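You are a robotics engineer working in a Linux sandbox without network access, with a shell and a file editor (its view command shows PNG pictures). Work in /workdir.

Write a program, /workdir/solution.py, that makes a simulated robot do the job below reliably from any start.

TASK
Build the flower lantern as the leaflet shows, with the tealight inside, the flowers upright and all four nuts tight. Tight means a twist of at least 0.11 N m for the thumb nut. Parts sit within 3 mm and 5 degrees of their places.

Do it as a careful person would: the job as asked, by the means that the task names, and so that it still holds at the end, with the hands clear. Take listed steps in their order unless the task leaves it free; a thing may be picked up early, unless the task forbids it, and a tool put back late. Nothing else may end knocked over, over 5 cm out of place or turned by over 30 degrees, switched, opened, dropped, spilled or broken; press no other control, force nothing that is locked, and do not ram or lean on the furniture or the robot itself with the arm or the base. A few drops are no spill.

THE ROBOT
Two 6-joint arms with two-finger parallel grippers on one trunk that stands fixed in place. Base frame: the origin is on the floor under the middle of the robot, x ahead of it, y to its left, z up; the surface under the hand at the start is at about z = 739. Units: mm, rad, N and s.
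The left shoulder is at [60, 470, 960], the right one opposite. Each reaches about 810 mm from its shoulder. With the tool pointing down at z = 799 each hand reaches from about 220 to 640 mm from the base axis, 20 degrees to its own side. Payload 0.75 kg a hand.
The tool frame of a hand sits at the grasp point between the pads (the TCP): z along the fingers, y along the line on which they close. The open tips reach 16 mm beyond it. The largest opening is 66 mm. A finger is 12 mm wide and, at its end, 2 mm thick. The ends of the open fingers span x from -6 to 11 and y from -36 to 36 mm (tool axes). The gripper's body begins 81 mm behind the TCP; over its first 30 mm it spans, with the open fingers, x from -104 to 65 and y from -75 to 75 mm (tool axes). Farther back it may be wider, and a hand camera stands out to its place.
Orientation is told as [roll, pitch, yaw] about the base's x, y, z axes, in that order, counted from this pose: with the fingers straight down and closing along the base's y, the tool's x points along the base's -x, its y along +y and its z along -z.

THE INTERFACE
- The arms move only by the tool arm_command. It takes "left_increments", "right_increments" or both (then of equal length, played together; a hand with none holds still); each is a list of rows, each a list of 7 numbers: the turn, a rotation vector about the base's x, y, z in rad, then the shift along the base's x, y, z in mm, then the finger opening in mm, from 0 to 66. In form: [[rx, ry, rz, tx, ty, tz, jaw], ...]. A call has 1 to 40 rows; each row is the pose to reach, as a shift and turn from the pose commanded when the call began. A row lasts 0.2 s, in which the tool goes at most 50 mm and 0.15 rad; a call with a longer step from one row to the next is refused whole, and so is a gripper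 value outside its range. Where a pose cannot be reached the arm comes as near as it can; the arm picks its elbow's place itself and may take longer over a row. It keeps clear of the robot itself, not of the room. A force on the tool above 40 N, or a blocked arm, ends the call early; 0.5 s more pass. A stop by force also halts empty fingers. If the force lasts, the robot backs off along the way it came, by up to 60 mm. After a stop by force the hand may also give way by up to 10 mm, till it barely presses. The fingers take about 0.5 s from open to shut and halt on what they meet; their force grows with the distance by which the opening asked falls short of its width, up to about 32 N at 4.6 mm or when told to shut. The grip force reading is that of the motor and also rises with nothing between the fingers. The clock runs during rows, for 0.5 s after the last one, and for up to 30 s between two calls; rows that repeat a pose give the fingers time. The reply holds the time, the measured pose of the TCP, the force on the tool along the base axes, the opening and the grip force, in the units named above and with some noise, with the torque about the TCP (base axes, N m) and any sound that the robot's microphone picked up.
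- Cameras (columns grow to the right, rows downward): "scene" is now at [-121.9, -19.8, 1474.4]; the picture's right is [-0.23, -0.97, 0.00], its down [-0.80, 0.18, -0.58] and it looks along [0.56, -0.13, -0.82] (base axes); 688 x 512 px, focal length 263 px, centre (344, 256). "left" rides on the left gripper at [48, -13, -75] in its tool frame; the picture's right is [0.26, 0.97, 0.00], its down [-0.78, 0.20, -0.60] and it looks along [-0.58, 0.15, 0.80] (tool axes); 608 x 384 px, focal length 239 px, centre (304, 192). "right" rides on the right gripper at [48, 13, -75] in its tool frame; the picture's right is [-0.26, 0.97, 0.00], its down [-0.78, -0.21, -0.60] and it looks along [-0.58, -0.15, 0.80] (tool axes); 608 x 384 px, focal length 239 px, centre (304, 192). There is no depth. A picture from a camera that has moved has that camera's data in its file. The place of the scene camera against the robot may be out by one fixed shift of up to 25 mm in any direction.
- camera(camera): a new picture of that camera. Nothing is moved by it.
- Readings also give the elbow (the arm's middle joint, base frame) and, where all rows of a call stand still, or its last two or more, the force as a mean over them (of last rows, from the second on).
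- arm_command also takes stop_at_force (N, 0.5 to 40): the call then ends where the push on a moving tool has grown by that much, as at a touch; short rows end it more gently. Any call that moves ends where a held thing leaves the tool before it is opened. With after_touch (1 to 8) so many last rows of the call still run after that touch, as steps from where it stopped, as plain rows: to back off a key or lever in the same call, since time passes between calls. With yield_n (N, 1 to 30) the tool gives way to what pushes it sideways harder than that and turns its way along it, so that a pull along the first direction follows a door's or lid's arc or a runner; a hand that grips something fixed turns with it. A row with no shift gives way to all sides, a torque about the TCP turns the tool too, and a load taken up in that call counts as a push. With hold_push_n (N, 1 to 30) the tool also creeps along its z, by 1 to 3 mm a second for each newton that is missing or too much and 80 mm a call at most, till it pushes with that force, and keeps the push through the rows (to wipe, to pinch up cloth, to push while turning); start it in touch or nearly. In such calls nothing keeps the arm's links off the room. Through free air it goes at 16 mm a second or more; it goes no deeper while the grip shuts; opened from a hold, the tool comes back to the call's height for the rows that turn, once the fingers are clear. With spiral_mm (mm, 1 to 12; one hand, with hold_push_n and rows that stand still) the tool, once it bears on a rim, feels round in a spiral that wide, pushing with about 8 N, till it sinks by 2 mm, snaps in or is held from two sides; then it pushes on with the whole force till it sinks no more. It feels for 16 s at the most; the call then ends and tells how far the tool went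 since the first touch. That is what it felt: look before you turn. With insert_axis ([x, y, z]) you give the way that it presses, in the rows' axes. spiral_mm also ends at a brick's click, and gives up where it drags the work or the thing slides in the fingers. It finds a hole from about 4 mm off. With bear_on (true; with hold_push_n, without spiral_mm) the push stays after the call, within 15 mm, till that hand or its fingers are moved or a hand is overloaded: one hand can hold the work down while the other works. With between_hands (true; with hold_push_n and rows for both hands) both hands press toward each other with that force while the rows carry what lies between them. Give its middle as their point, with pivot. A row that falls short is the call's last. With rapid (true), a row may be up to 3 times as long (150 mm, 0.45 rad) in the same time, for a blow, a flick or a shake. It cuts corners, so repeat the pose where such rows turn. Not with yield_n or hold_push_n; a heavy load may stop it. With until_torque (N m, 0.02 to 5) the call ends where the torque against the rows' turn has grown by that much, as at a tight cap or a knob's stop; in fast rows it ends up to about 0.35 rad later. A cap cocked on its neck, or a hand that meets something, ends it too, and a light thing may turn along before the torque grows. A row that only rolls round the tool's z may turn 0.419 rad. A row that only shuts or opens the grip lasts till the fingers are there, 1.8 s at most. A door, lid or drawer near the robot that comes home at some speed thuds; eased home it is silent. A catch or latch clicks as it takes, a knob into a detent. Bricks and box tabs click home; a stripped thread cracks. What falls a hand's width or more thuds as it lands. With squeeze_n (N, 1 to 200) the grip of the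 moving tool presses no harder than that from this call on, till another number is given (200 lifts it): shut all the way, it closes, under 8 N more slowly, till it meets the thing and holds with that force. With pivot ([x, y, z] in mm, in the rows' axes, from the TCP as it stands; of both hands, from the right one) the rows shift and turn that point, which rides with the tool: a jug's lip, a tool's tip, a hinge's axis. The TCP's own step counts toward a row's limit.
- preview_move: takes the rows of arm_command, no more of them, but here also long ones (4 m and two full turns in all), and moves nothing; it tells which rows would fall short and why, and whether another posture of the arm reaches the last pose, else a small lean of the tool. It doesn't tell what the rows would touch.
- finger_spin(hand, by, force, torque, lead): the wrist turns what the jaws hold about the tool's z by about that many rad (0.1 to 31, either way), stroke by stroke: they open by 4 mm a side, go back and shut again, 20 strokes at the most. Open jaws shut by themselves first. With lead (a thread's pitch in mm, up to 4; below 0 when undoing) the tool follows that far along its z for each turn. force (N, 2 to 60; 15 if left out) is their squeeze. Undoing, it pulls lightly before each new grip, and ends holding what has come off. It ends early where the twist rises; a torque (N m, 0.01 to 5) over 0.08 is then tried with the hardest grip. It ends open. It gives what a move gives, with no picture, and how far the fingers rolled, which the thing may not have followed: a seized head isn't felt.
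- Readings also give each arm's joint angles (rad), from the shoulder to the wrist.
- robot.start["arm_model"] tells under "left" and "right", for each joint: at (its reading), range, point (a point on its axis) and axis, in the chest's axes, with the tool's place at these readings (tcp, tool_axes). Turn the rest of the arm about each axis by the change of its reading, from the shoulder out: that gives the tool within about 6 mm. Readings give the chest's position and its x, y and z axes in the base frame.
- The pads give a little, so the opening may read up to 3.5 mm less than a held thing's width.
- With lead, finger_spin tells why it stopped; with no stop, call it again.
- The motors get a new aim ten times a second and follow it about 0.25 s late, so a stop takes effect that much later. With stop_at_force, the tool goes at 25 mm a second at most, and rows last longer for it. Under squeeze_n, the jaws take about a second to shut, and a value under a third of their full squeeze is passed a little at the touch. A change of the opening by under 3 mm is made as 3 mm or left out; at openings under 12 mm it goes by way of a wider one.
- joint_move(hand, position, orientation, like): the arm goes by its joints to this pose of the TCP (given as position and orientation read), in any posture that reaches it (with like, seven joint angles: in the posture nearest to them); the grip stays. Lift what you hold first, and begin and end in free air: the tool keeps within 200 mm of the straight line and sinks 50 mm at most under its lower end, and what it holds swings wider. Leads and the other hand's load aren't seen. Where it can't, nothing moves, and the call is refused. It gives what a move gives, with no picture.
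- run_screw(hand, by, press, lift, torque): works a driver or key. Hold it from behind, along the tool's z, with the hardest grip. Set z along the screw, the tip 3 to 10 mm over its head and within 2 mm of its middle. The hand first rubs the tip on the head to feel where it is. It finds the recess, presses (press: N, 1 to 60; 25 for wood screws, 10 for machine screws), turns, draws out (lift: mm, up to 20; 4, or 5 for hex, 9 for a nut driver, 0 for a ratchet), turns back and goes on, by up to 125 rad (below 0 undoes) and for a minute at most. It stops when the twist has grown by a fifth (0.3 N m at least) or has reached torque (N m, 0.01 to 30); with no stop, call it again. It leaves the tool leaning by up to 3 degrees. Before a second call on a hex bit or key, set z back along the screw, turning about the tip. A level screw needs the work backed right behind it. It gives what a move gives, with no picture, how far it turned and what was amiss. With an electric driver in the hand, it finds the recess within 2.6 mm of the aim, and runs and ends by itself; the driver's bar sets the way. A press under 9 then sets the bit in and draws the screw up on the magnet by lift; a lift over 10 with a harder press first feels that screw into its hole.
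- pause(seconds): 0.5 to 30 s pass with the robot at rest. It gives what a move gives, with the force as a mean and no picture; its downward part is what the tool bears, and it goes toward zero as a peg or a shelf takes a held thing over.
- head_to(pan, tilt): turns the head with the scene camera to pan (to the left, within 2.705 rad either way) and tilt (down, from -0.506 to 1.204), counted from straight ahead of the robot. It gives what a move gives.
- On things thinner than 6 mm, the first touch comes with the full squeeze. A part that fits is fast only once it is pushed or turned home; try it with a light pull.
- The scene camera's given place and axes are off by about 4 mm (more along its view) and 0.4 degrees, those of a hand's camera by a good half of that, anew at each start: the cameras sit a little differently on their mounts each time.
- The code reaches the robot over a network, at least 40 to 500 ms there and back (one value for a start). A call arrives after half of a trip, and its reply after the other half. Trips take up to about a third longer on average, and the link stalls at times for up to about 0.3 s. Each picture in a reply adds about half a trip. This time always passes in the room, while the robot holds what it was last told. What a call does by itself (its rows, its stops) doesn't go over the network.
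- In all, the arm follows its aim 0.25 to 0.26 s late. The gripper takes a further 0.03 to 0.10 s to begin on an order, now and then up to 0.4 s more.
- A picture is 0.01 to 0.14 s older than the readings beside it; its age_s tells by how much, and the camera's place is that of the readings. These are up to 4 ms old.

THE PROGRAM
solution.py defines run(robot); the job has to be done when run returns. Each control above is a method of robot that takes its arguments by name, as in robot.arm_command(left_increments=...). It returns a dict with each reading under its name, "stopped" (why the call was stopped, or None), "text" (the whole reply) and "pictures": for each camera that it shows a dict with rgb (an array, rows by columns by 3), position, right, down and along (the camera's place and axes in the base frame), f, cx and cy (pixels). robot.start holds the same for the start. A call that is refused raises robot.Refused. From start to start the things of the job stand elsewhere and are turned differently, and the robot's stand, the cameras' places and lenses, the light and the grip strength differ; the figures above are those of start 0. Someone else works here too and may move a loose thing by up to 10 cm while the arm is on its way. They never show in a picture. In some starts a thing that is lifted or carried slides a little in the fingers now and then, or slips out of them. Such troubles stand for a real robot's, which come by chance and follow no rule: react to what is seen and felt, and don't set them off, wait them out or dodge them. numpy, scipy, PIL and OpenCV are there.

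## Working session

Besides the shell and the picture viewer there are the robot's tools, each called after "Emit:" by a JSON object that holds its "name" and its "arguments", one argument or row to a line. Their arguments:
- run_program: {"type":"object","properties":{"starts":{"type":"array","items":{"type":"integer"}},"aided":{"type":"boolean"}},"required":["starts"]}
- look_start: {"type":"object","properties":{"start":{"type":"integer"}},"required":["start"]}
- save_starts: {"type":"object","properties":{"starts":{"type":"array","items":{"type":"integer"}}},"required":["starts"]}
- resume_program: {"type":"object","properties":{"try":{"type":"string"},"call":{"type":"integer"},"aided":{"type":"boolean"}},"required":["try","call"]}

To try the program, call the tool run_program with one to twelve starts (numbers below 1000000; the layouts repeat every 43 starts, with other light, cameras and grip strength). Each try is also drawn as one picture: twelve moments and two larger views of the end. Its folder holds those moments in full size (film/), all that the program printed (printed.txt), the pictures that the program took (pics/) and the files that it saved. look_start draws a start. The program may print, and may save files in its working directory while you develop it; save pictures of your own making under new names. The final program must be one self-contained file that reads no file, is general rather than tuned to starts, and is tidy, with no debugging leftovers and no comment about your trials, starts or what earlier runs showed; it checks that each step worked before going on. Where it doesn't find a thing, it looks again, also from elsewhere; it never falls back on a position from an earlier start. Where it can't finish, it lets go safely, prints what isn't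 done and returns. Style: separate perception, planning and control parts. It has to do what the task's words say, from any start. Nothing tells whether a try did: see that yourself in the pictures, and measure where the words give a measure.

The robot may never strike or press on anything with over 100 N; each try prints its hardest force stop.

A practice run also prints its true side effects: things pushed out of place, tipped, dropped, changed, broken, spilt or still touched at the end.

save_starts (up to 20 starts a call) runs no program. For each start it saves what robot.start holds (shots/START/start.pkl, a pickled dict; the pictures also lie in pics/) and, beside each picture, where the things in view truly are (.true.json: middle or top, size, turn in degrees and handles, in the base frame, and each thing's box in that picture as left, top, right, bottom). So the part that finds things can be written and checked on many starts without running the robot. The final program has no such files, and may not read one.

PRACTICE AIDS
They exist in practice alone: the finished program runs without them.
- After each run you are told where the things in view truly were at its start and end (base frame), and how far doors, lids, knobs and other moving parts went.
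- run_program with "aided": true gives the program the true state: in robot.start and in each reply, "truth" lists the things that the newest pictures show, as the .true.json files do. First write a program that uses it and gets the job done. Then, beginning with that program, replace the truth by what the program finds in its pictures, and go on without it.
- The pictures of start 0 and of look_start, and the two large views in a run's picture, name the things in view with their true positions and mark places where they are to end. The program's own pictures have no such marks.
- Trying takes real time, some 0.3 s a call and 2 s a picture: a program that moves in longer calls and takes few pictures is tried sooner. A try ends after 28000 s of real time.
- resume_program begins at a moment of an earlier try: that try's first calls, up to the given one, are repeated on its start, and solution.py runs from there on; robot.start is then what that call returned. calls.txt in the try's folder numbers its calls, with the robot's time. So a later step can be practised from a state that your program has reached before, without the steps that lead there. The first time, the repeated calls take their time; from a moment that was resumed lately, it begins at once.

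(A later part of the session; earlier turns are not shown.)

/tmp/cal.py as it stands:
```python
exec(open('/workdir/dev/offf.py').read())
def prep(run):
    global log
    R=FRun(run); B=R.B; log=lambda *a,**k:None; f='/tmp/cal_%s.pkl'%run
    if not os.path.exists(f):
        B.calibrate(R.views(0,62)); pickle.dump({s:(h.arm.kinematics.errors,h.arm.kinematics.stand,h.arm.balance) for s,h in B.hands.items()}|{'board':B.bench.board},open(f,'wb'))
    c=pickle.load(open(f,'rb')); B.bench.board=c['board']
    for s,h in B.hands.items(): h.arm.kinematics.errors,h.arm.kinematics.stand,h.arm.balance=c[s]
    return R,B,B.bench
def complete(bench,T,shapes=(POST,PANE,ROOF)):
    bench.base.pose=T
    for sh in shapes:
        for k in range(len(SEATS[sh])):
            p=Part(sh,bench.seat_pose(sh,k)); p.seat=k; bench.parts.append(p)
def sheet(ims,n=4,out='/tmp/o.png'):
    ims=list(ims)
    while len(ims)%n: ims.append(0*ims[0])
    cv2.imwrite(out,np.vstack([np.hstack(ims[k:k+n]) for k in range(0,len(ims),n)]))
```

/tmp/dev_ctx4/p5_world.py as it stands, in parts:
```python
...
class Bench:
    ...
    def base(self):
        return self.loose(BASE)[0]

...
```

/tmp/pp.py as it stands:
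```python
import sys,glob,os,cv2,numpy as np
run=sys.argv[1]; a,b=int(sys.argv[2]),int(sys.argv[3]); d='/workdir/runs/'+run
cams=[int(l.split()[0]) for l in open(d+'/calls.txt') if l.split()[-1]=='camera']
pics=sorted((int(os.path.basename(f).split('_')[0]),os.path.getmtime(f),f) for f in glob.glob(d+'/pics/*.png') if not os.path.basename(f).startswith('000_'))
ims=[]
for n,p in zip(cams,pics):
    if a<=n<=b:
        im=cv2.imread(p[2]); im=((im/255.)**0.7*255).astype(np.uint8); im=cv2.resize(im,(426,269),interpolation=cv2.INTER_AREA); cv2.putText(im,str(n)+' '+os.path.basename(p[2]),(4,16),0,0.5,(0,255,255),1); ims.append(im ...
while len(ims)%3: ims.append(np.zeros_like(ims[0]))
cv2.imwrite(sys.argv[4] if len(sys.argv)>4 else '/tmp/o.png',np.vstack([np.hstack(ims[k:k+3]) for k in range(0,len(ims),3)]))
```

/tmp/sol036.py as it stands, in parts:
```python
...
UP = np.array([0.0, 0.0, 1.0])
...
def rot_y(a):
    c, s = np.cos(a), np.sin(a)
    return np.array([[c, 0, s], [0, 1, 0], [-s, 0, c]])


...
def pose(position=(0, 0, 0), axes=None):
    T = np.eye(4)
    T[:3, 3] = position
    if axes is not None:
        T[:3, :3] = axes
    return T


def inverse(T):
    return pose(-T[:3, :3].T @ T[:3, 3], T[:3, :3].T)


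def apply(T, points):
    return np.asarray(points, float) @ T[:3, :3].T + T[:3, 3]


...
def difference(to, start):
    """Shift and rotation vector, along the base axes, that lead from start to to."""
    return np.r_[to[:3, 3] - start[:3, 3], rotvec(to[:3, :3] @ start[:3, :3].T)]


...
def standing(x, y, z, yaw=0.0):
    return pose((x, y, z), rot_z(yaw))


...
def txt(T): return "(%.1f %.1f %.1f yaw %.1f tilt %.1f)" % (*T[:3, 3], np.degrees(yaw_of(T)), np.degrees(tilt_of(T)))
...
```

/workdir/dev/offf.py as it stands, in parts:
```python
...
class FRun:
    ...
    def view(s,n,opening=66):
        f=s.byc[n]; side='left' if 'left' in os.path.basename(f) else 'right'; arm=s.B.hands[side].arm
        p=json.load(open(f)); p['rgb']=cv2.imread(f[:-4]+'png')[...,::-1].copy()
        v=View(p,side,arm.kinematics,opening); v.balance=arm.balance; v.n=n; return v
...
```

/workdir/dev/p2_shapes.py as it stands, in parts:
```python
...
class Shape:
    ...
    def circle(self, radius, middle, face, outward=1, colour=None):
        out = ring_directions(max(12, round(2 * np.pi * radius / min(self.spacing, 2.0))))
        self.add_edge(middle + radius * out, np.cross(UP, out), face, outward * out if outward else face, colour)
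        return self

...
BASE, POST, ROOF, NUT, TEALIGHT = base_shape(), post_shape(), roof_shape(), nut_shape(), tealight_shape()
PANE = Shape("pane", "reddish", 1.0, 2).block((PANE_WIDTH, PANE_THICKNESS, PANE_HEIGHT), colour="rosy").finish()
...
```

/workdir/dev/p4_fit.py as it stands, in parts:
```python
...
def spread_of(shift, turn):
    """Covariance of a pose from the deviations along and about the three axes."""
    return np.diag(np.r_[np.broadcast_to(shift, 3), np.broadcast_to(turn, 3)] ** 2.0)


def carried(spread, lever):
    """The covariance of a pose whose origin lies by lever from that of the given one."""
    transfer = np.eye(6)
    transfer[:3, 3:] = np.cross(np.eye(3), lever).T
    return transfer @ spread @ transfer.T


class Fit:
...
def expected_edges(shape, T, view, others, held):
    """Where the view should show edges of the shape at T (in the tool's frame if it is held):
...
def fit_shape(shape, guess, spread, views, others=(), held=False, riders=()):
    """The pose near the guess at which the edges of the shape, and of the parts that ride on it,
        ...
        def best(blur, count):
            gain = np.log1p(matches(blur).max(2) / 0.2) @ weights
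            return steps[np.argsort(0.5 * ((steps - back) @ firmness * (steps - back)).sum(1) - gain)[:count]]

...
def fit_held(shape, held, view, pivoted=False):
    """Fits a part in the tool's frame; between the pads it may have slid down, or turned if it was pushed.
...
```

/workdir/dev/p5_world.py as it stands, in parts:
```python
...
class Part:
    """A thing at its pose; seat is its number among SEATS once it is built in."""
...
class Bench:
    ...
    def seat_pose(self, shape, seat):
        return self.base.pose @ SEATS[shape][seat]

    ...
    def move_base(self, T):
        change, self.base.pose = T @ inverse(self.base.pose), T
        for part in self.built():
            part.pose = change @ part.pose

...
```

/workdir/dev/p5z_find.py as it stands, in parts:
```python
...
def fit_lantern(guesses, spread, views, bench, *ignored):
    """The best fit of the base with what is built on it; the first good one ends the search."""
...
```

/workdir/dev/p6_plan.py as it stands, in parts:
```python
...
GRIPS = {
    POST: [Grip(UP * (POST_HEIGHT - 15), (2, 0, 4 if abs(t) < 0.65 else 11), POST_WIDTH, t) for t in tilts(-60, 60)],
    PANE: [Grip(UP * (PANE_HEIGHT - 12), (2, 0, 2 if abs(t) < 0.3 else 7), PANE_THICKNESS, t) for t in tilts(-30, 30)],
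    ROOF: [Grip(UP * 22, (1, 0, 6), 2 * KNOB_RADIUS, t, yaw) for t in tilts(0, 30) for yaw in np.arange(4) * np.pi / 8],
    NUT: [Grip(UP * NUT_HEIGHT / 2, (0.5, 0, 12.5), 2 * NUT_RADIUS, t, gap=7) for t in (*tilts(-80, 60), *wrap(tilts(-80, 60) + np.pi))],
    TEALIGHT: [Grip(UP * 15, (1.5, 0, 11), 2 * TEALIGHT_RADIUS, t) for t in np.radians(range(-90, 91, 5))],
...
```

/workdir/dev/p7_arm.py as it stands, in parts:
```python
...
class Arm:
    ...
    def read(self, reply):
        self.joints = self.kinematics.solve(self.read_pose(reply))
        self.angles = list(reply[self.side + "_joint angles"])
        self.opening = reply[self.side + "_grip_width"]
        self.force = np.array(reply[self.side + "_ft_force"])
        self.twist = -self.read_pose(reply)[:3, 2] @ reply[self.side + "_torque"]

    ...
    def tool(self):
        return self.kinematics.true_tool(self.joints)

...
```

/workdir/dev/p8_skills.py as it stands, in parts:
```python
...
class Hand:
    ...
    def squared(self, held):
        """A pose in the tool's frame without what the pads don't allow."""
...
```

View /tmp/a.png

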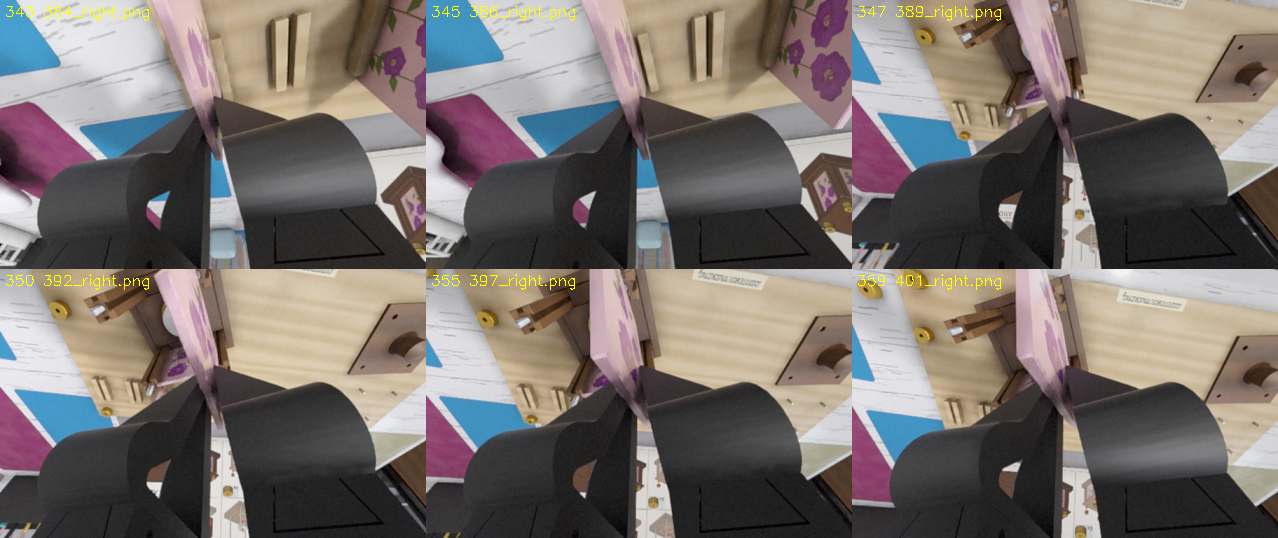

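View /tmp/b.png

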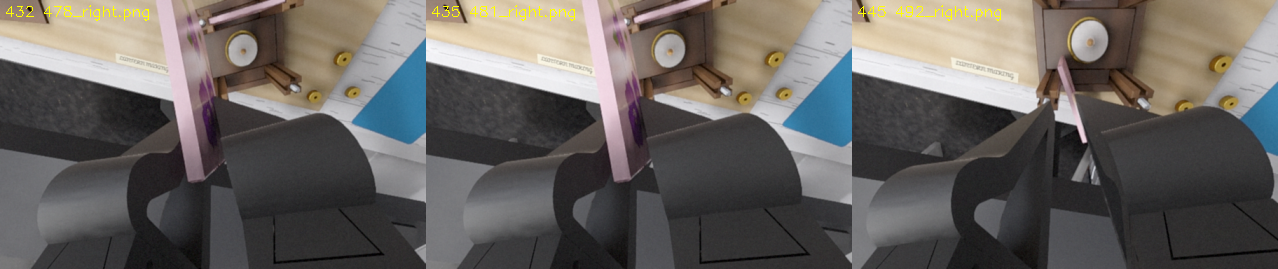

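```bash
cd /workdir; export OMP_NUM_THREADS=1 OPENBLAS_NUM_THREADS=1; sed -n 1,142p dev/p4_fit.py; sed -n 158,197p dev/p4_fit.py; grep -n "def debug" -A22 dev/*.py | head -50
```

```text
# ======================================================================================
# Perception: fitting a shape to the edges in pictures
# ======================================================================================

HUE_STRESSED = 2 * np.eye(3) - np.ones((3, 3)) / 3  # so that shadows count for less


def spread_of(shift, turn):
    """Covariance of a pose from the deviations along and about the three axes."""
    return np.diag(np.r_[np.broadcast_to(shift, 3), np.broadcast_to(turn, 3)] ** 2.0)


def carried(spread, lever):
    """The covariance of a pose whose origin lies by lever from that of the given one."""
    transfer = np.eye(6)
    transfer[:3, 3:] = np.cross(np.eye(3), lever).T
    return transfer @ spread @ transfer.T


class Fit:
    """A fitted pose; support is the share of the expected edges that was found, and seen is their length in pixels."""

    def __init__(self, T, support=0.0, seen=0.0):
        self.pose, self.support, self.seen = T, support, seen


def sample(image, pixels, interpolation=cv2.INTER_LINEAR):
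    pixels = pixels.astype(np.float32)
    return cv2.remap(image, pixels[..., 0], pixels[..., 1], interpolation, borderMode=cv2.BORDER_REPLICATE)


def expected_edges(shape, T, view, others, held):
    """Where the view should show edges of the shape at T (in the tool's frame if it is held):
    pixels, normals, colours, whether they are outline, lengths, and slopes by a step of T."""
    frame = view.tool if held else np.eye(4)
    world = frame @ T
    eye = apply(inverse(world), view.eye)
    points, along, outward, colours = shape.outline(eye)
    pixels, depth = view.project(apply(world, points))
    keep = (depth > 30) & (sample(view.free, pixels[None], cv2.INTER_NEAREST)[0] > 0)
    keep[keep] = ~shape.hides(points[keep], eye)
    for other in others:
        if keep.any():
            into = inverse(other.pose)
            keep[keep] = ~other.shape.hides(apply(into @ world, points[keep]), apply(into, view.eye))
    points, along, outward, colours, pixels, depth = (a[keep] for a in (points, along, outward, colours, pixels, depth))
    way = view.project(apply(world, points + along))[0] - pixels
    normals = unit(way) @ [[0, 1], [-1, 0]]
    aside = ((view.project(apply(world, points + outward))[0] - pixels) * normals).sum(1)
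    normals[aside < 0] *= -1
    slant = -(normals * (pixels - view.centre)).sum(1) / view.f
    by_shift = np.c_[normals, slant] * (view.f / depth)[:, None] @ view.camera[:3, :3].T @ frame[:3, :3]
    slopes = np.c_[by_shift, np.cross(points @ T[:3, :3].T, by_shift)]
    return pixels, normals, colours, outward.any(1), np.linalg.norm(way, axis=1) * shape.spacing, slopes


def edges_across(view, pixels, normals, colours, is_outline, reach, count):
    """Offsets and strengths of the likeliest edges along each normal."""
    offsets = np.arange(-reach - 1.5, reach + 1.6, 0.5)
    places = pixels[:, None] + offsets[:, None] * normals[:, None]
    along = (normals @ [[0, 1], [-1, 0]])[:, None]
    image = view.rgb.astype(np.float32)
    profile = sum(sample(image, places + k * along, cv2.INTER_CUBIC) for k in (-0.9, 0, 0.9)) / 3
    change = np.linalg.norm((profile[:, 2:] - profile[:, :-2]) @ HUE_STRESSED, axis=2)
    own = np.zeros(places.shape[:2])
    for colour in np.unique(colours):
        own[colours == colour] = sample(view.colours[colour], places[colours == colour]) / 255
    before, here, after = change[:, 1:-3], change[:, 2:-2], change[:, 3:-1]
    contrast = here / (profile[:, 3:-3].mean(2) + 25)
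    inner, outer = own[:, :-6], own[:, 6:]
    plain = (colours == COLOURS.index("any"))[:, None]
    suits = np.where(is_outline[:, None], inner * (1 - 0.5 * outer * ~plain), 0.6 * np.maximum(inner, outer))
    strengths = contrast ** 2 / (contrast ** 2 + 0.15 ** 2) * (0.1 + 0.9 * suits) * ((here >= before) & (here > after))
    strengths *= sample(view.free, places[:, 3:-3], cv2.INTER_NEAREST)
    peaks = offsets[3:-3] + 0.25 * (before - after) / np.minimum(before - 2 * here + after, -1e-6)
    best = np.argsort(-strengths, axis=1)[:, :count]
    return np.take_along_axis(peaks, best, 1), np.take_along_axis(strengths, best, 1)


def group_edges(members, T, view, others, held):
    """expected_edges of several parts whose poses are given in the frame T."""
    placed, rows = [Part(member.shape, T @ member.pose) for member in members], []
    for part in placed:
        *row, slopes = expected_edges(part.shape, part.pose, view, [*others, *(p for p in placed if p is not part)], held)
        slopes[:, 3:] += np.cross(part.pose[:3, 3] - T[:3, 3], slopes[:, :3])
        rows.append((*row, slopes))
    return [np.concatenate(column) for column in zip(*rows)]


def fit_shape(shape, guess, spread, views, others=(), held=False, riders=()):
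    """The pose near the guess at which the edges of the shape, and of the parts that ride on it,
    lie best on those in the views.

    A seventh unknown, by how many pixels outlines seem too wide, is fitted along.
    """
    members = [Part(shape, np.eye(4)), *riders]
    prior = np.zeros((7, 7))
    prior[:6, :6], prior[6, 6] = spread + 1e-10 * np.eye(6), 0.2 ** 2
    firmness, T = np.linalg.inv(prior), guess
    for wide in (True, False, False):
        rows = []
        for view in views:
            pixels, normals, colours, is_outline, lengths, slopes = group_edges(members, T, view, others, held)
            if len(pixels) >= 8:
                doubt = np.sqrt(np.percentile((slopes @ spread * slopes).sum(1), 90))
                reach = np.clip(round(2.5 * doubt), 3, 28) if wide else 3
                lengths = np.minimum(lengths, 3.0)
                rows.append((np.c_[slopes, is_outline], lengths, lengths / max(6.0, lengths.sum() / 80), np.full(len(pixels), reach),
                             *edges_across(view, pixels, normals, colours, is_outline, reach, 5 if wide else 3)))
        if not rows:
            return Fit(guess)
        slopes, lengths, weights, reach, peaks, strengths = (np.concatenate(column) for column in zip(*rows))
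        back = np.r_[difference(guess, T), 0]
        steps, blurs = np.zeros((1, 7)), (0.9, 0.7, 0.6, 0.6)

        def matches(blur):
            misses = peaks.astype(np.float32) - (steps @ slopes.T).astype(np.float32)[..., None]
            return strengths.astype(np.float32) * np.exp(-0.5 * np.minimum((misses / np.float32(blur)) ** 2, 50))

        def best(blur, count):
            gain = np.log1p(matches(blur).max(2) / 0.2) @ weights
            return steps[np.argsort(0.5 * ((steps - back) @ firmness * (steps - back)).sum(1) - gain)[:count]]

        if wide:
            blur = max(1.0, np.median(reach) / 6)
            draws = np.random.default_rng(0).normal(size=(int(np.clip(4e5 / len(peaks), 60, 40 * np.median(reach))), 7))
            steps = np.vstack([steps, 1.2 * draws @ np.linalg.cholesky(prior).T])
            steps, blurs = best(blur, 10), np.geomspace(blur, 0.7, 8)
        for blur in blurs:
            shares = matches(blur)
            shares = shares / (shares.sum(2, keepdims=True) + 0.15) * (weights / (0.6 * blur) ** 2)[:, None]
            normal = (slopes.T * shares.sum(2)[:, None]) @ slopes + firmness
            steps = np.linalg.solve(normal, ((shares * peaks).sum(2) @ slopes + firmness @ back)[..., None])[..., 0]
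        steps = best(0.7, 1)
        T = moved(T, steps[0, :6])
    found = np.minimum(matches(0.8)[0].max(1) / 0.4, 1)
    counts = lengths * (0.4 + 0.6 * slopes[:, 6])
    return Fit(T, found @ counts / counts.sum(), lengths.sum())


            break
    return best


def fit_tipped_nut(held, view):
    """Fits a nut that is held at some other angle than was thought."""
    middle = apply(held, NUT.middle)
    guesses = [pose(middle, rot_y(turn)) @ pose(-middle) @ held for turn in (0.35, -0.35, 0.7, -0.7)]
    spread = spread_of([1.5, 0.3, 1.5], [0.004, 0.1, 0.004])
    return max((fit_shape(NUT, T, carried(spread, T[:3, 3] - middle), [view], held=True) for T in guesses), key=lambda fit: fit.support)


def fit_held(shape, held, view, pivoted=False):
    """Fits a part in the tool's frame; between the pads it may have slid down, or turned if it was pushed.
    Where that doesn't explain the view, the part is looked for farther off."""
    pads = np.array([2.0, 0.0, 8.0])
    down = unit(-view.tool[2, :3] * [1, 0, 1])

    def search(best, spread, margin, *offsets):
        for turn, aside, slide in itertools.product(*offsets):
            guess = pose(pads + slide * down + [aside, 0, 0], rot_y(turn)) @ pose(-pads) @ held
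            fit = fit_shape(shape, guess, carried(spread, guess[:3, 3] - pads), [view], held=True)
            if best is None or fit.support > best.support + margin:
                best = fit
            if best.support > 0.9:
                break
        return best

    spread = spread_of([0.5, 0.3, 0.5], [0.004, 0.03 if pivoted else 0.003 if shape is NUT else 0.015, 0.02 if shape is ROOF else 0.004])
    spread[:3, :3] += 2.5 ** 2 * np.outer(down, down)
    near = search(None, spread, 0.08, (0, -0.1, 0.1, -0.2, 0.2) if pivoted else (0,), (0,), (0, 6, 12))
    if near.support > (0.72 if shape is PANE else 0.55):
        return near
    if shape is NUT:
        tipped = fit_tipped_nut(near.pose, view)
        return tipped if tipped.support > max(near.support + 0.15, 0.5) else near
    far = search(None, spread + spread_of([2.5, 0, 1.5], [0, 0.035, 0]), 0.02, (0, -0.1, 0.1), (0, -7, 7), (0, 9, -7))
    return far if far.support > near.support + 0.12 else near


dev/hooks.py:45:def debug(view, shape, T, others, held, riders=(), support=0):
dev/hooks.py-46-    size = 300
dev/hooks.py-47-    px = group_edges([Part(shape, np.eye(4)), *riders], T, view, others, held)[0]
dev/hooks.py-48-    W = view.tool @ T if held else T
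dev/hooks.py-49-    if len(px): c = (px.min(0) + px.max(0)) / 2; r = (px.max(0) - px.min(0)).max() / 2 + 14
dev/hooks.py-50-    else: c = view.project(W[:3, 3])[0]; r = 80
dev/hooks.py-51-    s = size / 2 / r; M = np.array([[s, 0, size / 2 - c[0] * s], [0, s, size / 2 - c[1] * s]])
dev/hooks.py-52-    im = cv2.warpAffine(view.rgb[..., ::-1].copy(), M, (size, size), flags=cv2.INTER_CUBIC); im = ((im / 255.) ** 0.7 * 255).astype(np.uint8)
dev/hooks.py-53-    for p in px: cv2.circle(im, tuple(int(round(a * 16)) for a in (p - c) * s + size / 2), 11, (0, 255, 0), -1, cv2.LINE_AA, 4)
dev/hooks.py-54-    cv2.putText(im, '%d %s%s %.2f' % (SPY.n, shape.name, ' held' * held, support), (4, 16), 0, 0.55, (0, 255, 255), 2)
dev/hooks.py-55-    os.makedirs('dbg', exist_ok=True); cv2.imwrite('dbg/%04d_%s.jpg' % (SPY.n, shape.name), im)
dev/hooks.py-56-    mine = [t for t in SPY.truth if NAMES.get(t['name']) is shape and 'centre' in t]
dev/hooks.py-57-    if mine:
dev/hooks.py-58-        m = apply(W, shape.middle); t = min(mine, key=lambda t: np.linalg.norm(m - t['centre']))
dev/hooks.py-59-        log('        true', t['centre'], t['yaw'], t['tilt'], 'mine-true', (m - t['centre']).round(1))
dev/hooks.py-60-SHAPES = {s.name: s for s in (BASE, POST, ROOF, NUT, TEALIGHT, PANE, RACK, BOARD)}
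dev/hooks.py-61-def plain(B):
dev/hooks.py-62-    parts = B.bench.parts
dev/hooks.py-63-    P = lambda p: dict(vars(p), shape=p.shape.name)
dev/hooks.py-64-    return dict(board=B.bench.board, parts=[P(p) for p in parts], racks=[P(p) for p in B.bench.racks],
dev/hooks.py-65-                top={k: v for k, v in vars(B).items() if isinstance(v, (int, bool, float))},
dev/hooks.py-66-                arms={k: dict(mount=h.arm.kinematics.mount, errors=h.arm.kinematics.errors, stand=h.arm.kinematics.stand, bias=h.arm.bias, jaw=h.arm.jaw, balance=h.arm.balance, order=h.arm.order,
dev/hooks.py-67-                              part=None if h.part is None else parts.index(h.part), held=h.held, grip=None if h.part is None else GRIPS[h.part.shape].index(h.grip)) for k, h in B.hands.items()})
--
dev/rig.py:61:def debug(view,shape,T,others,held,riders=()):
dev/rig.py-62-    if DEBUG[0]: shot(show(view,shape,T,others,held,size=360,riders=riders),shape.name+(' held' if held else ''))
dev/rig.py-63-NAMES={'lantern base':BASE,'battery tealight':TEALIGHT,'lantern roof':ROOF,'grooved post':POST,'flower pane':PANE,'thumb nut':NUT}
dev/rig.py-64-def true_bench():
dev/rig.py-65-    from tab import truth
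dev/rig.py-66-    cwd=os.getcwd(); os.chdir('/workdir'); T=truth(START%43); os.chdir(cwd)
dev/rig.py-67-    b=[t for t in T if 'board' in t['name']][0]['centre']; bench=Bench(standing(b[0],b[1],750.4))
dev/rig.py-68-    for t in T:
dev/rig.py-69-        if t['name'] in NAMES:
dev/rig.py-70-            sh=NAMES[t['name']]; bench.parts.append(Part(sh,standing(*t['centre'][:2],750.4,np.radians(t['yaw']))))
dev/rig.py-71-            if sh is PANE: bench.racks.append(Part(RACK,bench.parts[-1].pose))
dev/rig.py-72-    return bench
dev/rig.py-73-def save_state(name,bench,H): pickle.dump(([(p.shape.name,p.pose,p.seat) for p in bench.parts],{k:(h.arm.lead,h.arm.jaw) for k,h in H.items()}),open('/workdir/dev/cal/state_%d_%s.pkl'%(START,name),'wb'))
dev/rig.py-74-def load_state(name,bench,H):
dev/rig.py-75-    P,a=pickle.load(open('/workdir/dev/cal/state_%d_%s.pkl'%(START,name),'rb')); S={s.name:s for s in NAMES.values()}; bench.parts=[]
dev/rig.py-76-    for n,T,seat in P: bench.parts.append(Part(S[n],T)); bench.parts[-1].seat=seat
dev/rig.py-77-    for k in H: H[k].arm.lead,H[k].arm.jaw=a[k]
dev/rig.py-78-def rig(robot):
dev/rig.py-79-    A=setup(robot); bench=true_bench(); planner=Planner(bench,{k:A[k].kinematics for k in A})
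dev/rig.py-80-    return bench,planner,{k:Hand(A[k],bench,planner) for k in A}
```

```bash
cd /workdir; python3 /tmp/pp.py 049_start326 262 334 /tmp/a.png
```

```text
(no output)
```

View /tmp/a.png

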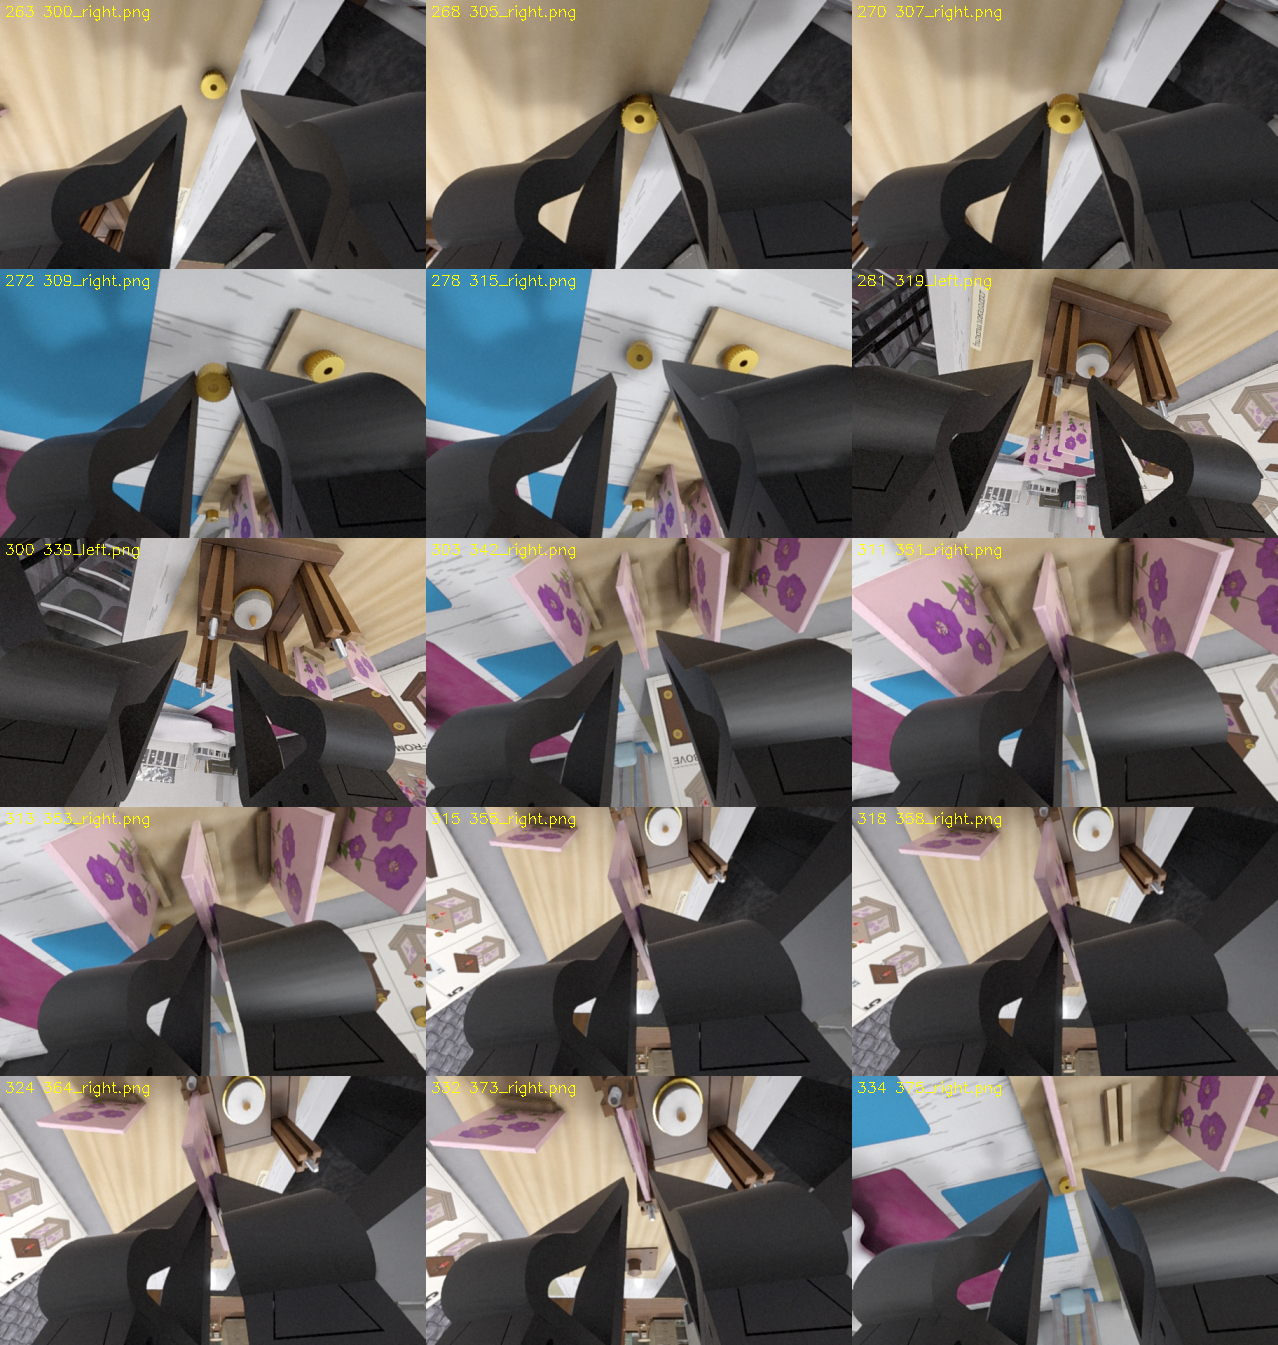

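```bash
cd /workdir; export OMP_NUM_THREADS=1 OPENBLAS_NUM_THREADS=1; cat > /tmp/a326.py <<'E'
exec(open('/tmp/cal.py').read())
R,B,bench=prep('049_start326')
print([c for c in R.cams if 420<c<450])
complete(bench,standing(398,-97,bench.level,np.radians(16)),(POST,))
p=Part(TEALIGHT,bench.seat_pose(TEALIGHT,0)); p.seat=0; bench.parts.append(p)
v=R.view(332,15)
f=fit_lantern([standing(398+dx,-97+dy,bench.level,np.radians(16)) for dx in (0,-10,10) for dy in (0,10,-10)],spread_of([5,5,1],[.003,.003,.1]),[v],bench); print('lantern',txt(f.pose),f.support); bench.move_base(f.pose)
H=B.hands['right']; H.part=Part(PANE,np.eye(4))
T=R.view(343,2).tool; tilt=np.arccos(-T[2,2]); print('tool at grip',txt(T),T[:3,0],T[:3,2])
H.grip=min(GRIPS[PANE],key=lambda g:np.linalg.norm((T@g.held)[:3,2]-UP)); print('grip',np.degrees(H.grip.tilt)); H.held=H.grip.held
def desc(held):
    pads=apply(inverse(held),np.array([2.,0,8])); d=difference(held,H.grip.held)
    return 'turn %.2f pads in pane x %.1f z %.1f'%(d[4],pads[0],pads[2])
def wide(v,held):
    pads=np.array([2.,0,8]); best=None
    sp=spread_of([3,.3,3],[.004,.05,.004])
    for turn in np.arange(-1.4,1.41,0.1):
        g=pose(pads,rot_y(turn))@pose(-pads)@held
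        f=fit_shape(PANE,g,carried(sp,g[:3,3]-pads),[v],held=True)
        if best is None or f.support>best.support: best=f
    return best
ims=[]
def draw(v,helds):
    im=((v.rgb[...,::-1]/255.)**0.7*255).astype(np.uint8)[:280,200:420].copy(); im=cv2.resize(im,None,fx=1.45,fy=1.45)
    for h,col in helds:
        for q in expected_edges(PANE,h,v,[],True)[0]: cv2.circle(im,tuple(int(a) for a in ((q-[200,0])*1.45)),1,col,-1)
    cv2.putText(im,str(v.n),(4,16),0,0.55,(0,255,255),2); ims.append(im)
for n,piv in ((345,0),(347,0),(350,0),(355,1),(359,1),(429,0),(432,0),(435,1)):
    if n not in R.byc: n-=1
    v=R.view(n,2); f=fit_held(PANE,H.squared(H.held),v,bool(piv)); H.held=f.pose; w=wide(v,H.grip.held)
    loc=inverse(bench.base.pose)@v.tool@w.pose
    print(n,'prog: %s %.2f'%(desc(f.pose),f.support),'| wide: %s %.2f'%(desc(w.pose),w.support),'| in lantern',loc[:3,3].round(1),'up',loc[:3,2].round(2))
    draw(v,[(f.pose,(0,0,255)),(w.pose,(0,255,0))])
sheet(ims,4)
E
python3 /tmp/a326.py
```

```text
[422, 424, 426, 429, 432, 435, 445]
lantern (397.28 -73.60 748.64 yaw 16.58 tilt 0.21) 0.49638013383106727
tool at grip (540.00 -213.08 822.36 yaw -75.07 tilt 173.49) [-1.    0.01 -0.09] [ 0.09 -0.07 -0.99]
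grip 5.0
345 prog: turn -0.12 pads in pane x -0.9 z 89.8 0.68 | wide: turn 1.54 pads in pane x -12.3 z 67.7 0.59 | in lantern [  30.  -155.1   73.8] up [ 0.95 -0.3   0.03]
347 prog: turn -0.12 pads in pane x 0.4 z 98.0 0.76 | wide: turn -0.07 pads in pane x -2.0 z 62.8 0.63 | in lantern [  5.6  42.1 138.5] up [-0.09  0.01  1.  ]
350 prog: turn -0.13 pads in pane x 0.1 z 96.8 0.75 | wide: turn 1.62 pads in pane x -11.9 z 69.6 0.85 | in lantern [-69.3  40.3 172.9] up [ 1.    0.07 -0.03]
355 prog: turn -0.12 pads in pane x -0.3 z 95.8 0.51 | wide: turn 0.47 pads in pane x 6.5 z 67.9 0.61 | in lantern [-41.5  42.2 116.6] up [0.46 0.05 0.89]
359 prog: turn -0.36 pads in pane x 1.1 z 103.6 0.55 | wide: turn 0.44 pads in pane x 7.5 z 69.1 0.68 | in lantern [-48.   41.8 119.1] up [0.56 0.04 0.83]
429 prog: turn -0.36 pads in pane x 0.4 z 102.1 0.40 | wide: turn 0.79 pads in pane x -2.3 z 71.0 0.79 | in lantern [ 43.5  56.2 171.4] up [-0.81 -0.14  0.57]
432 prog: turn -0.51 pads in pane x -8.4 z 105.1 0.70 | wide: turn 0.75 pads in pane x 2.6 z 69.9 0.86 | in lantern [ 36.9  56.2 167. ] up [-0.78 -0.15  0.61]
435 prog: turn -0.71 pads in pane x -9.9 z 102.8 0.74 | wide: turn 0.78 pads in pane x -2.3 z 71.0 0.86 | in lantern [ 36.2  55.5 151.7] up [-0.8  -0.14  0.58]
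```

View /tmp/o.png

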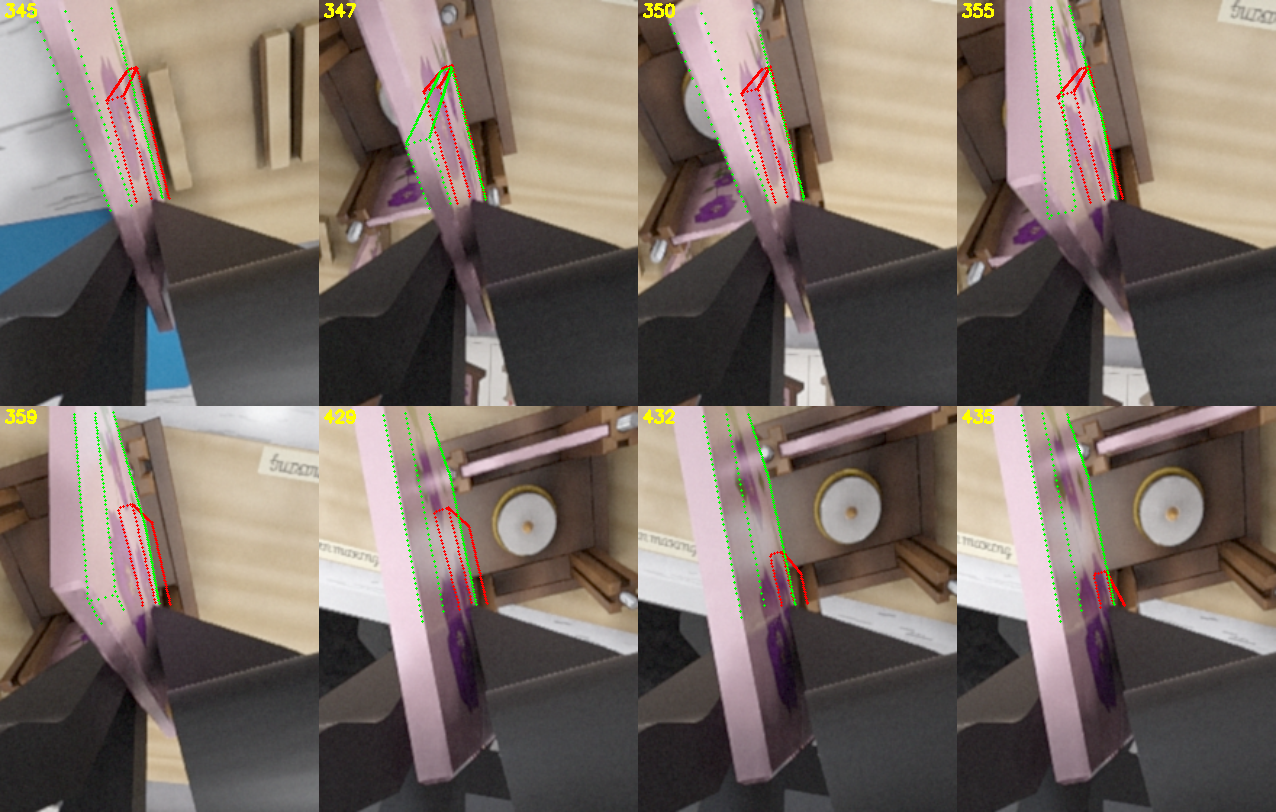

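```bash
cd /workdir; ls; ls runs | tail -15; wc -l dev/p*.py solution.py
```

```text
dev
keep036
keep038
keep039
keep040
keep041
keep044
keep049
old
pics
runs
shots
solution.py
start0
043_start317
043_start318
043_start319
043_start320
043_start321
043_start322
043_start323
045_start324
045_start325
047_start324
048_start325
049_start326
049_start327
049_start328
049_start329
   199 dev/p1_basics.py
   203 dev/p2_shapes.py
   182 dev/p3_calib.py
   218 dev/p4_fit.py
   128 dev/p5_world.py
   258 dev/p5z_find.py
   507 dev/p6_plan.py
   176 dev/p7_arm.py
   592 dev/p8_skills.py
   203 dev/p9_task.py
    73 dev/plansim.py
     6 dev/ps.py
  2626 solution.py
  5371 total
```

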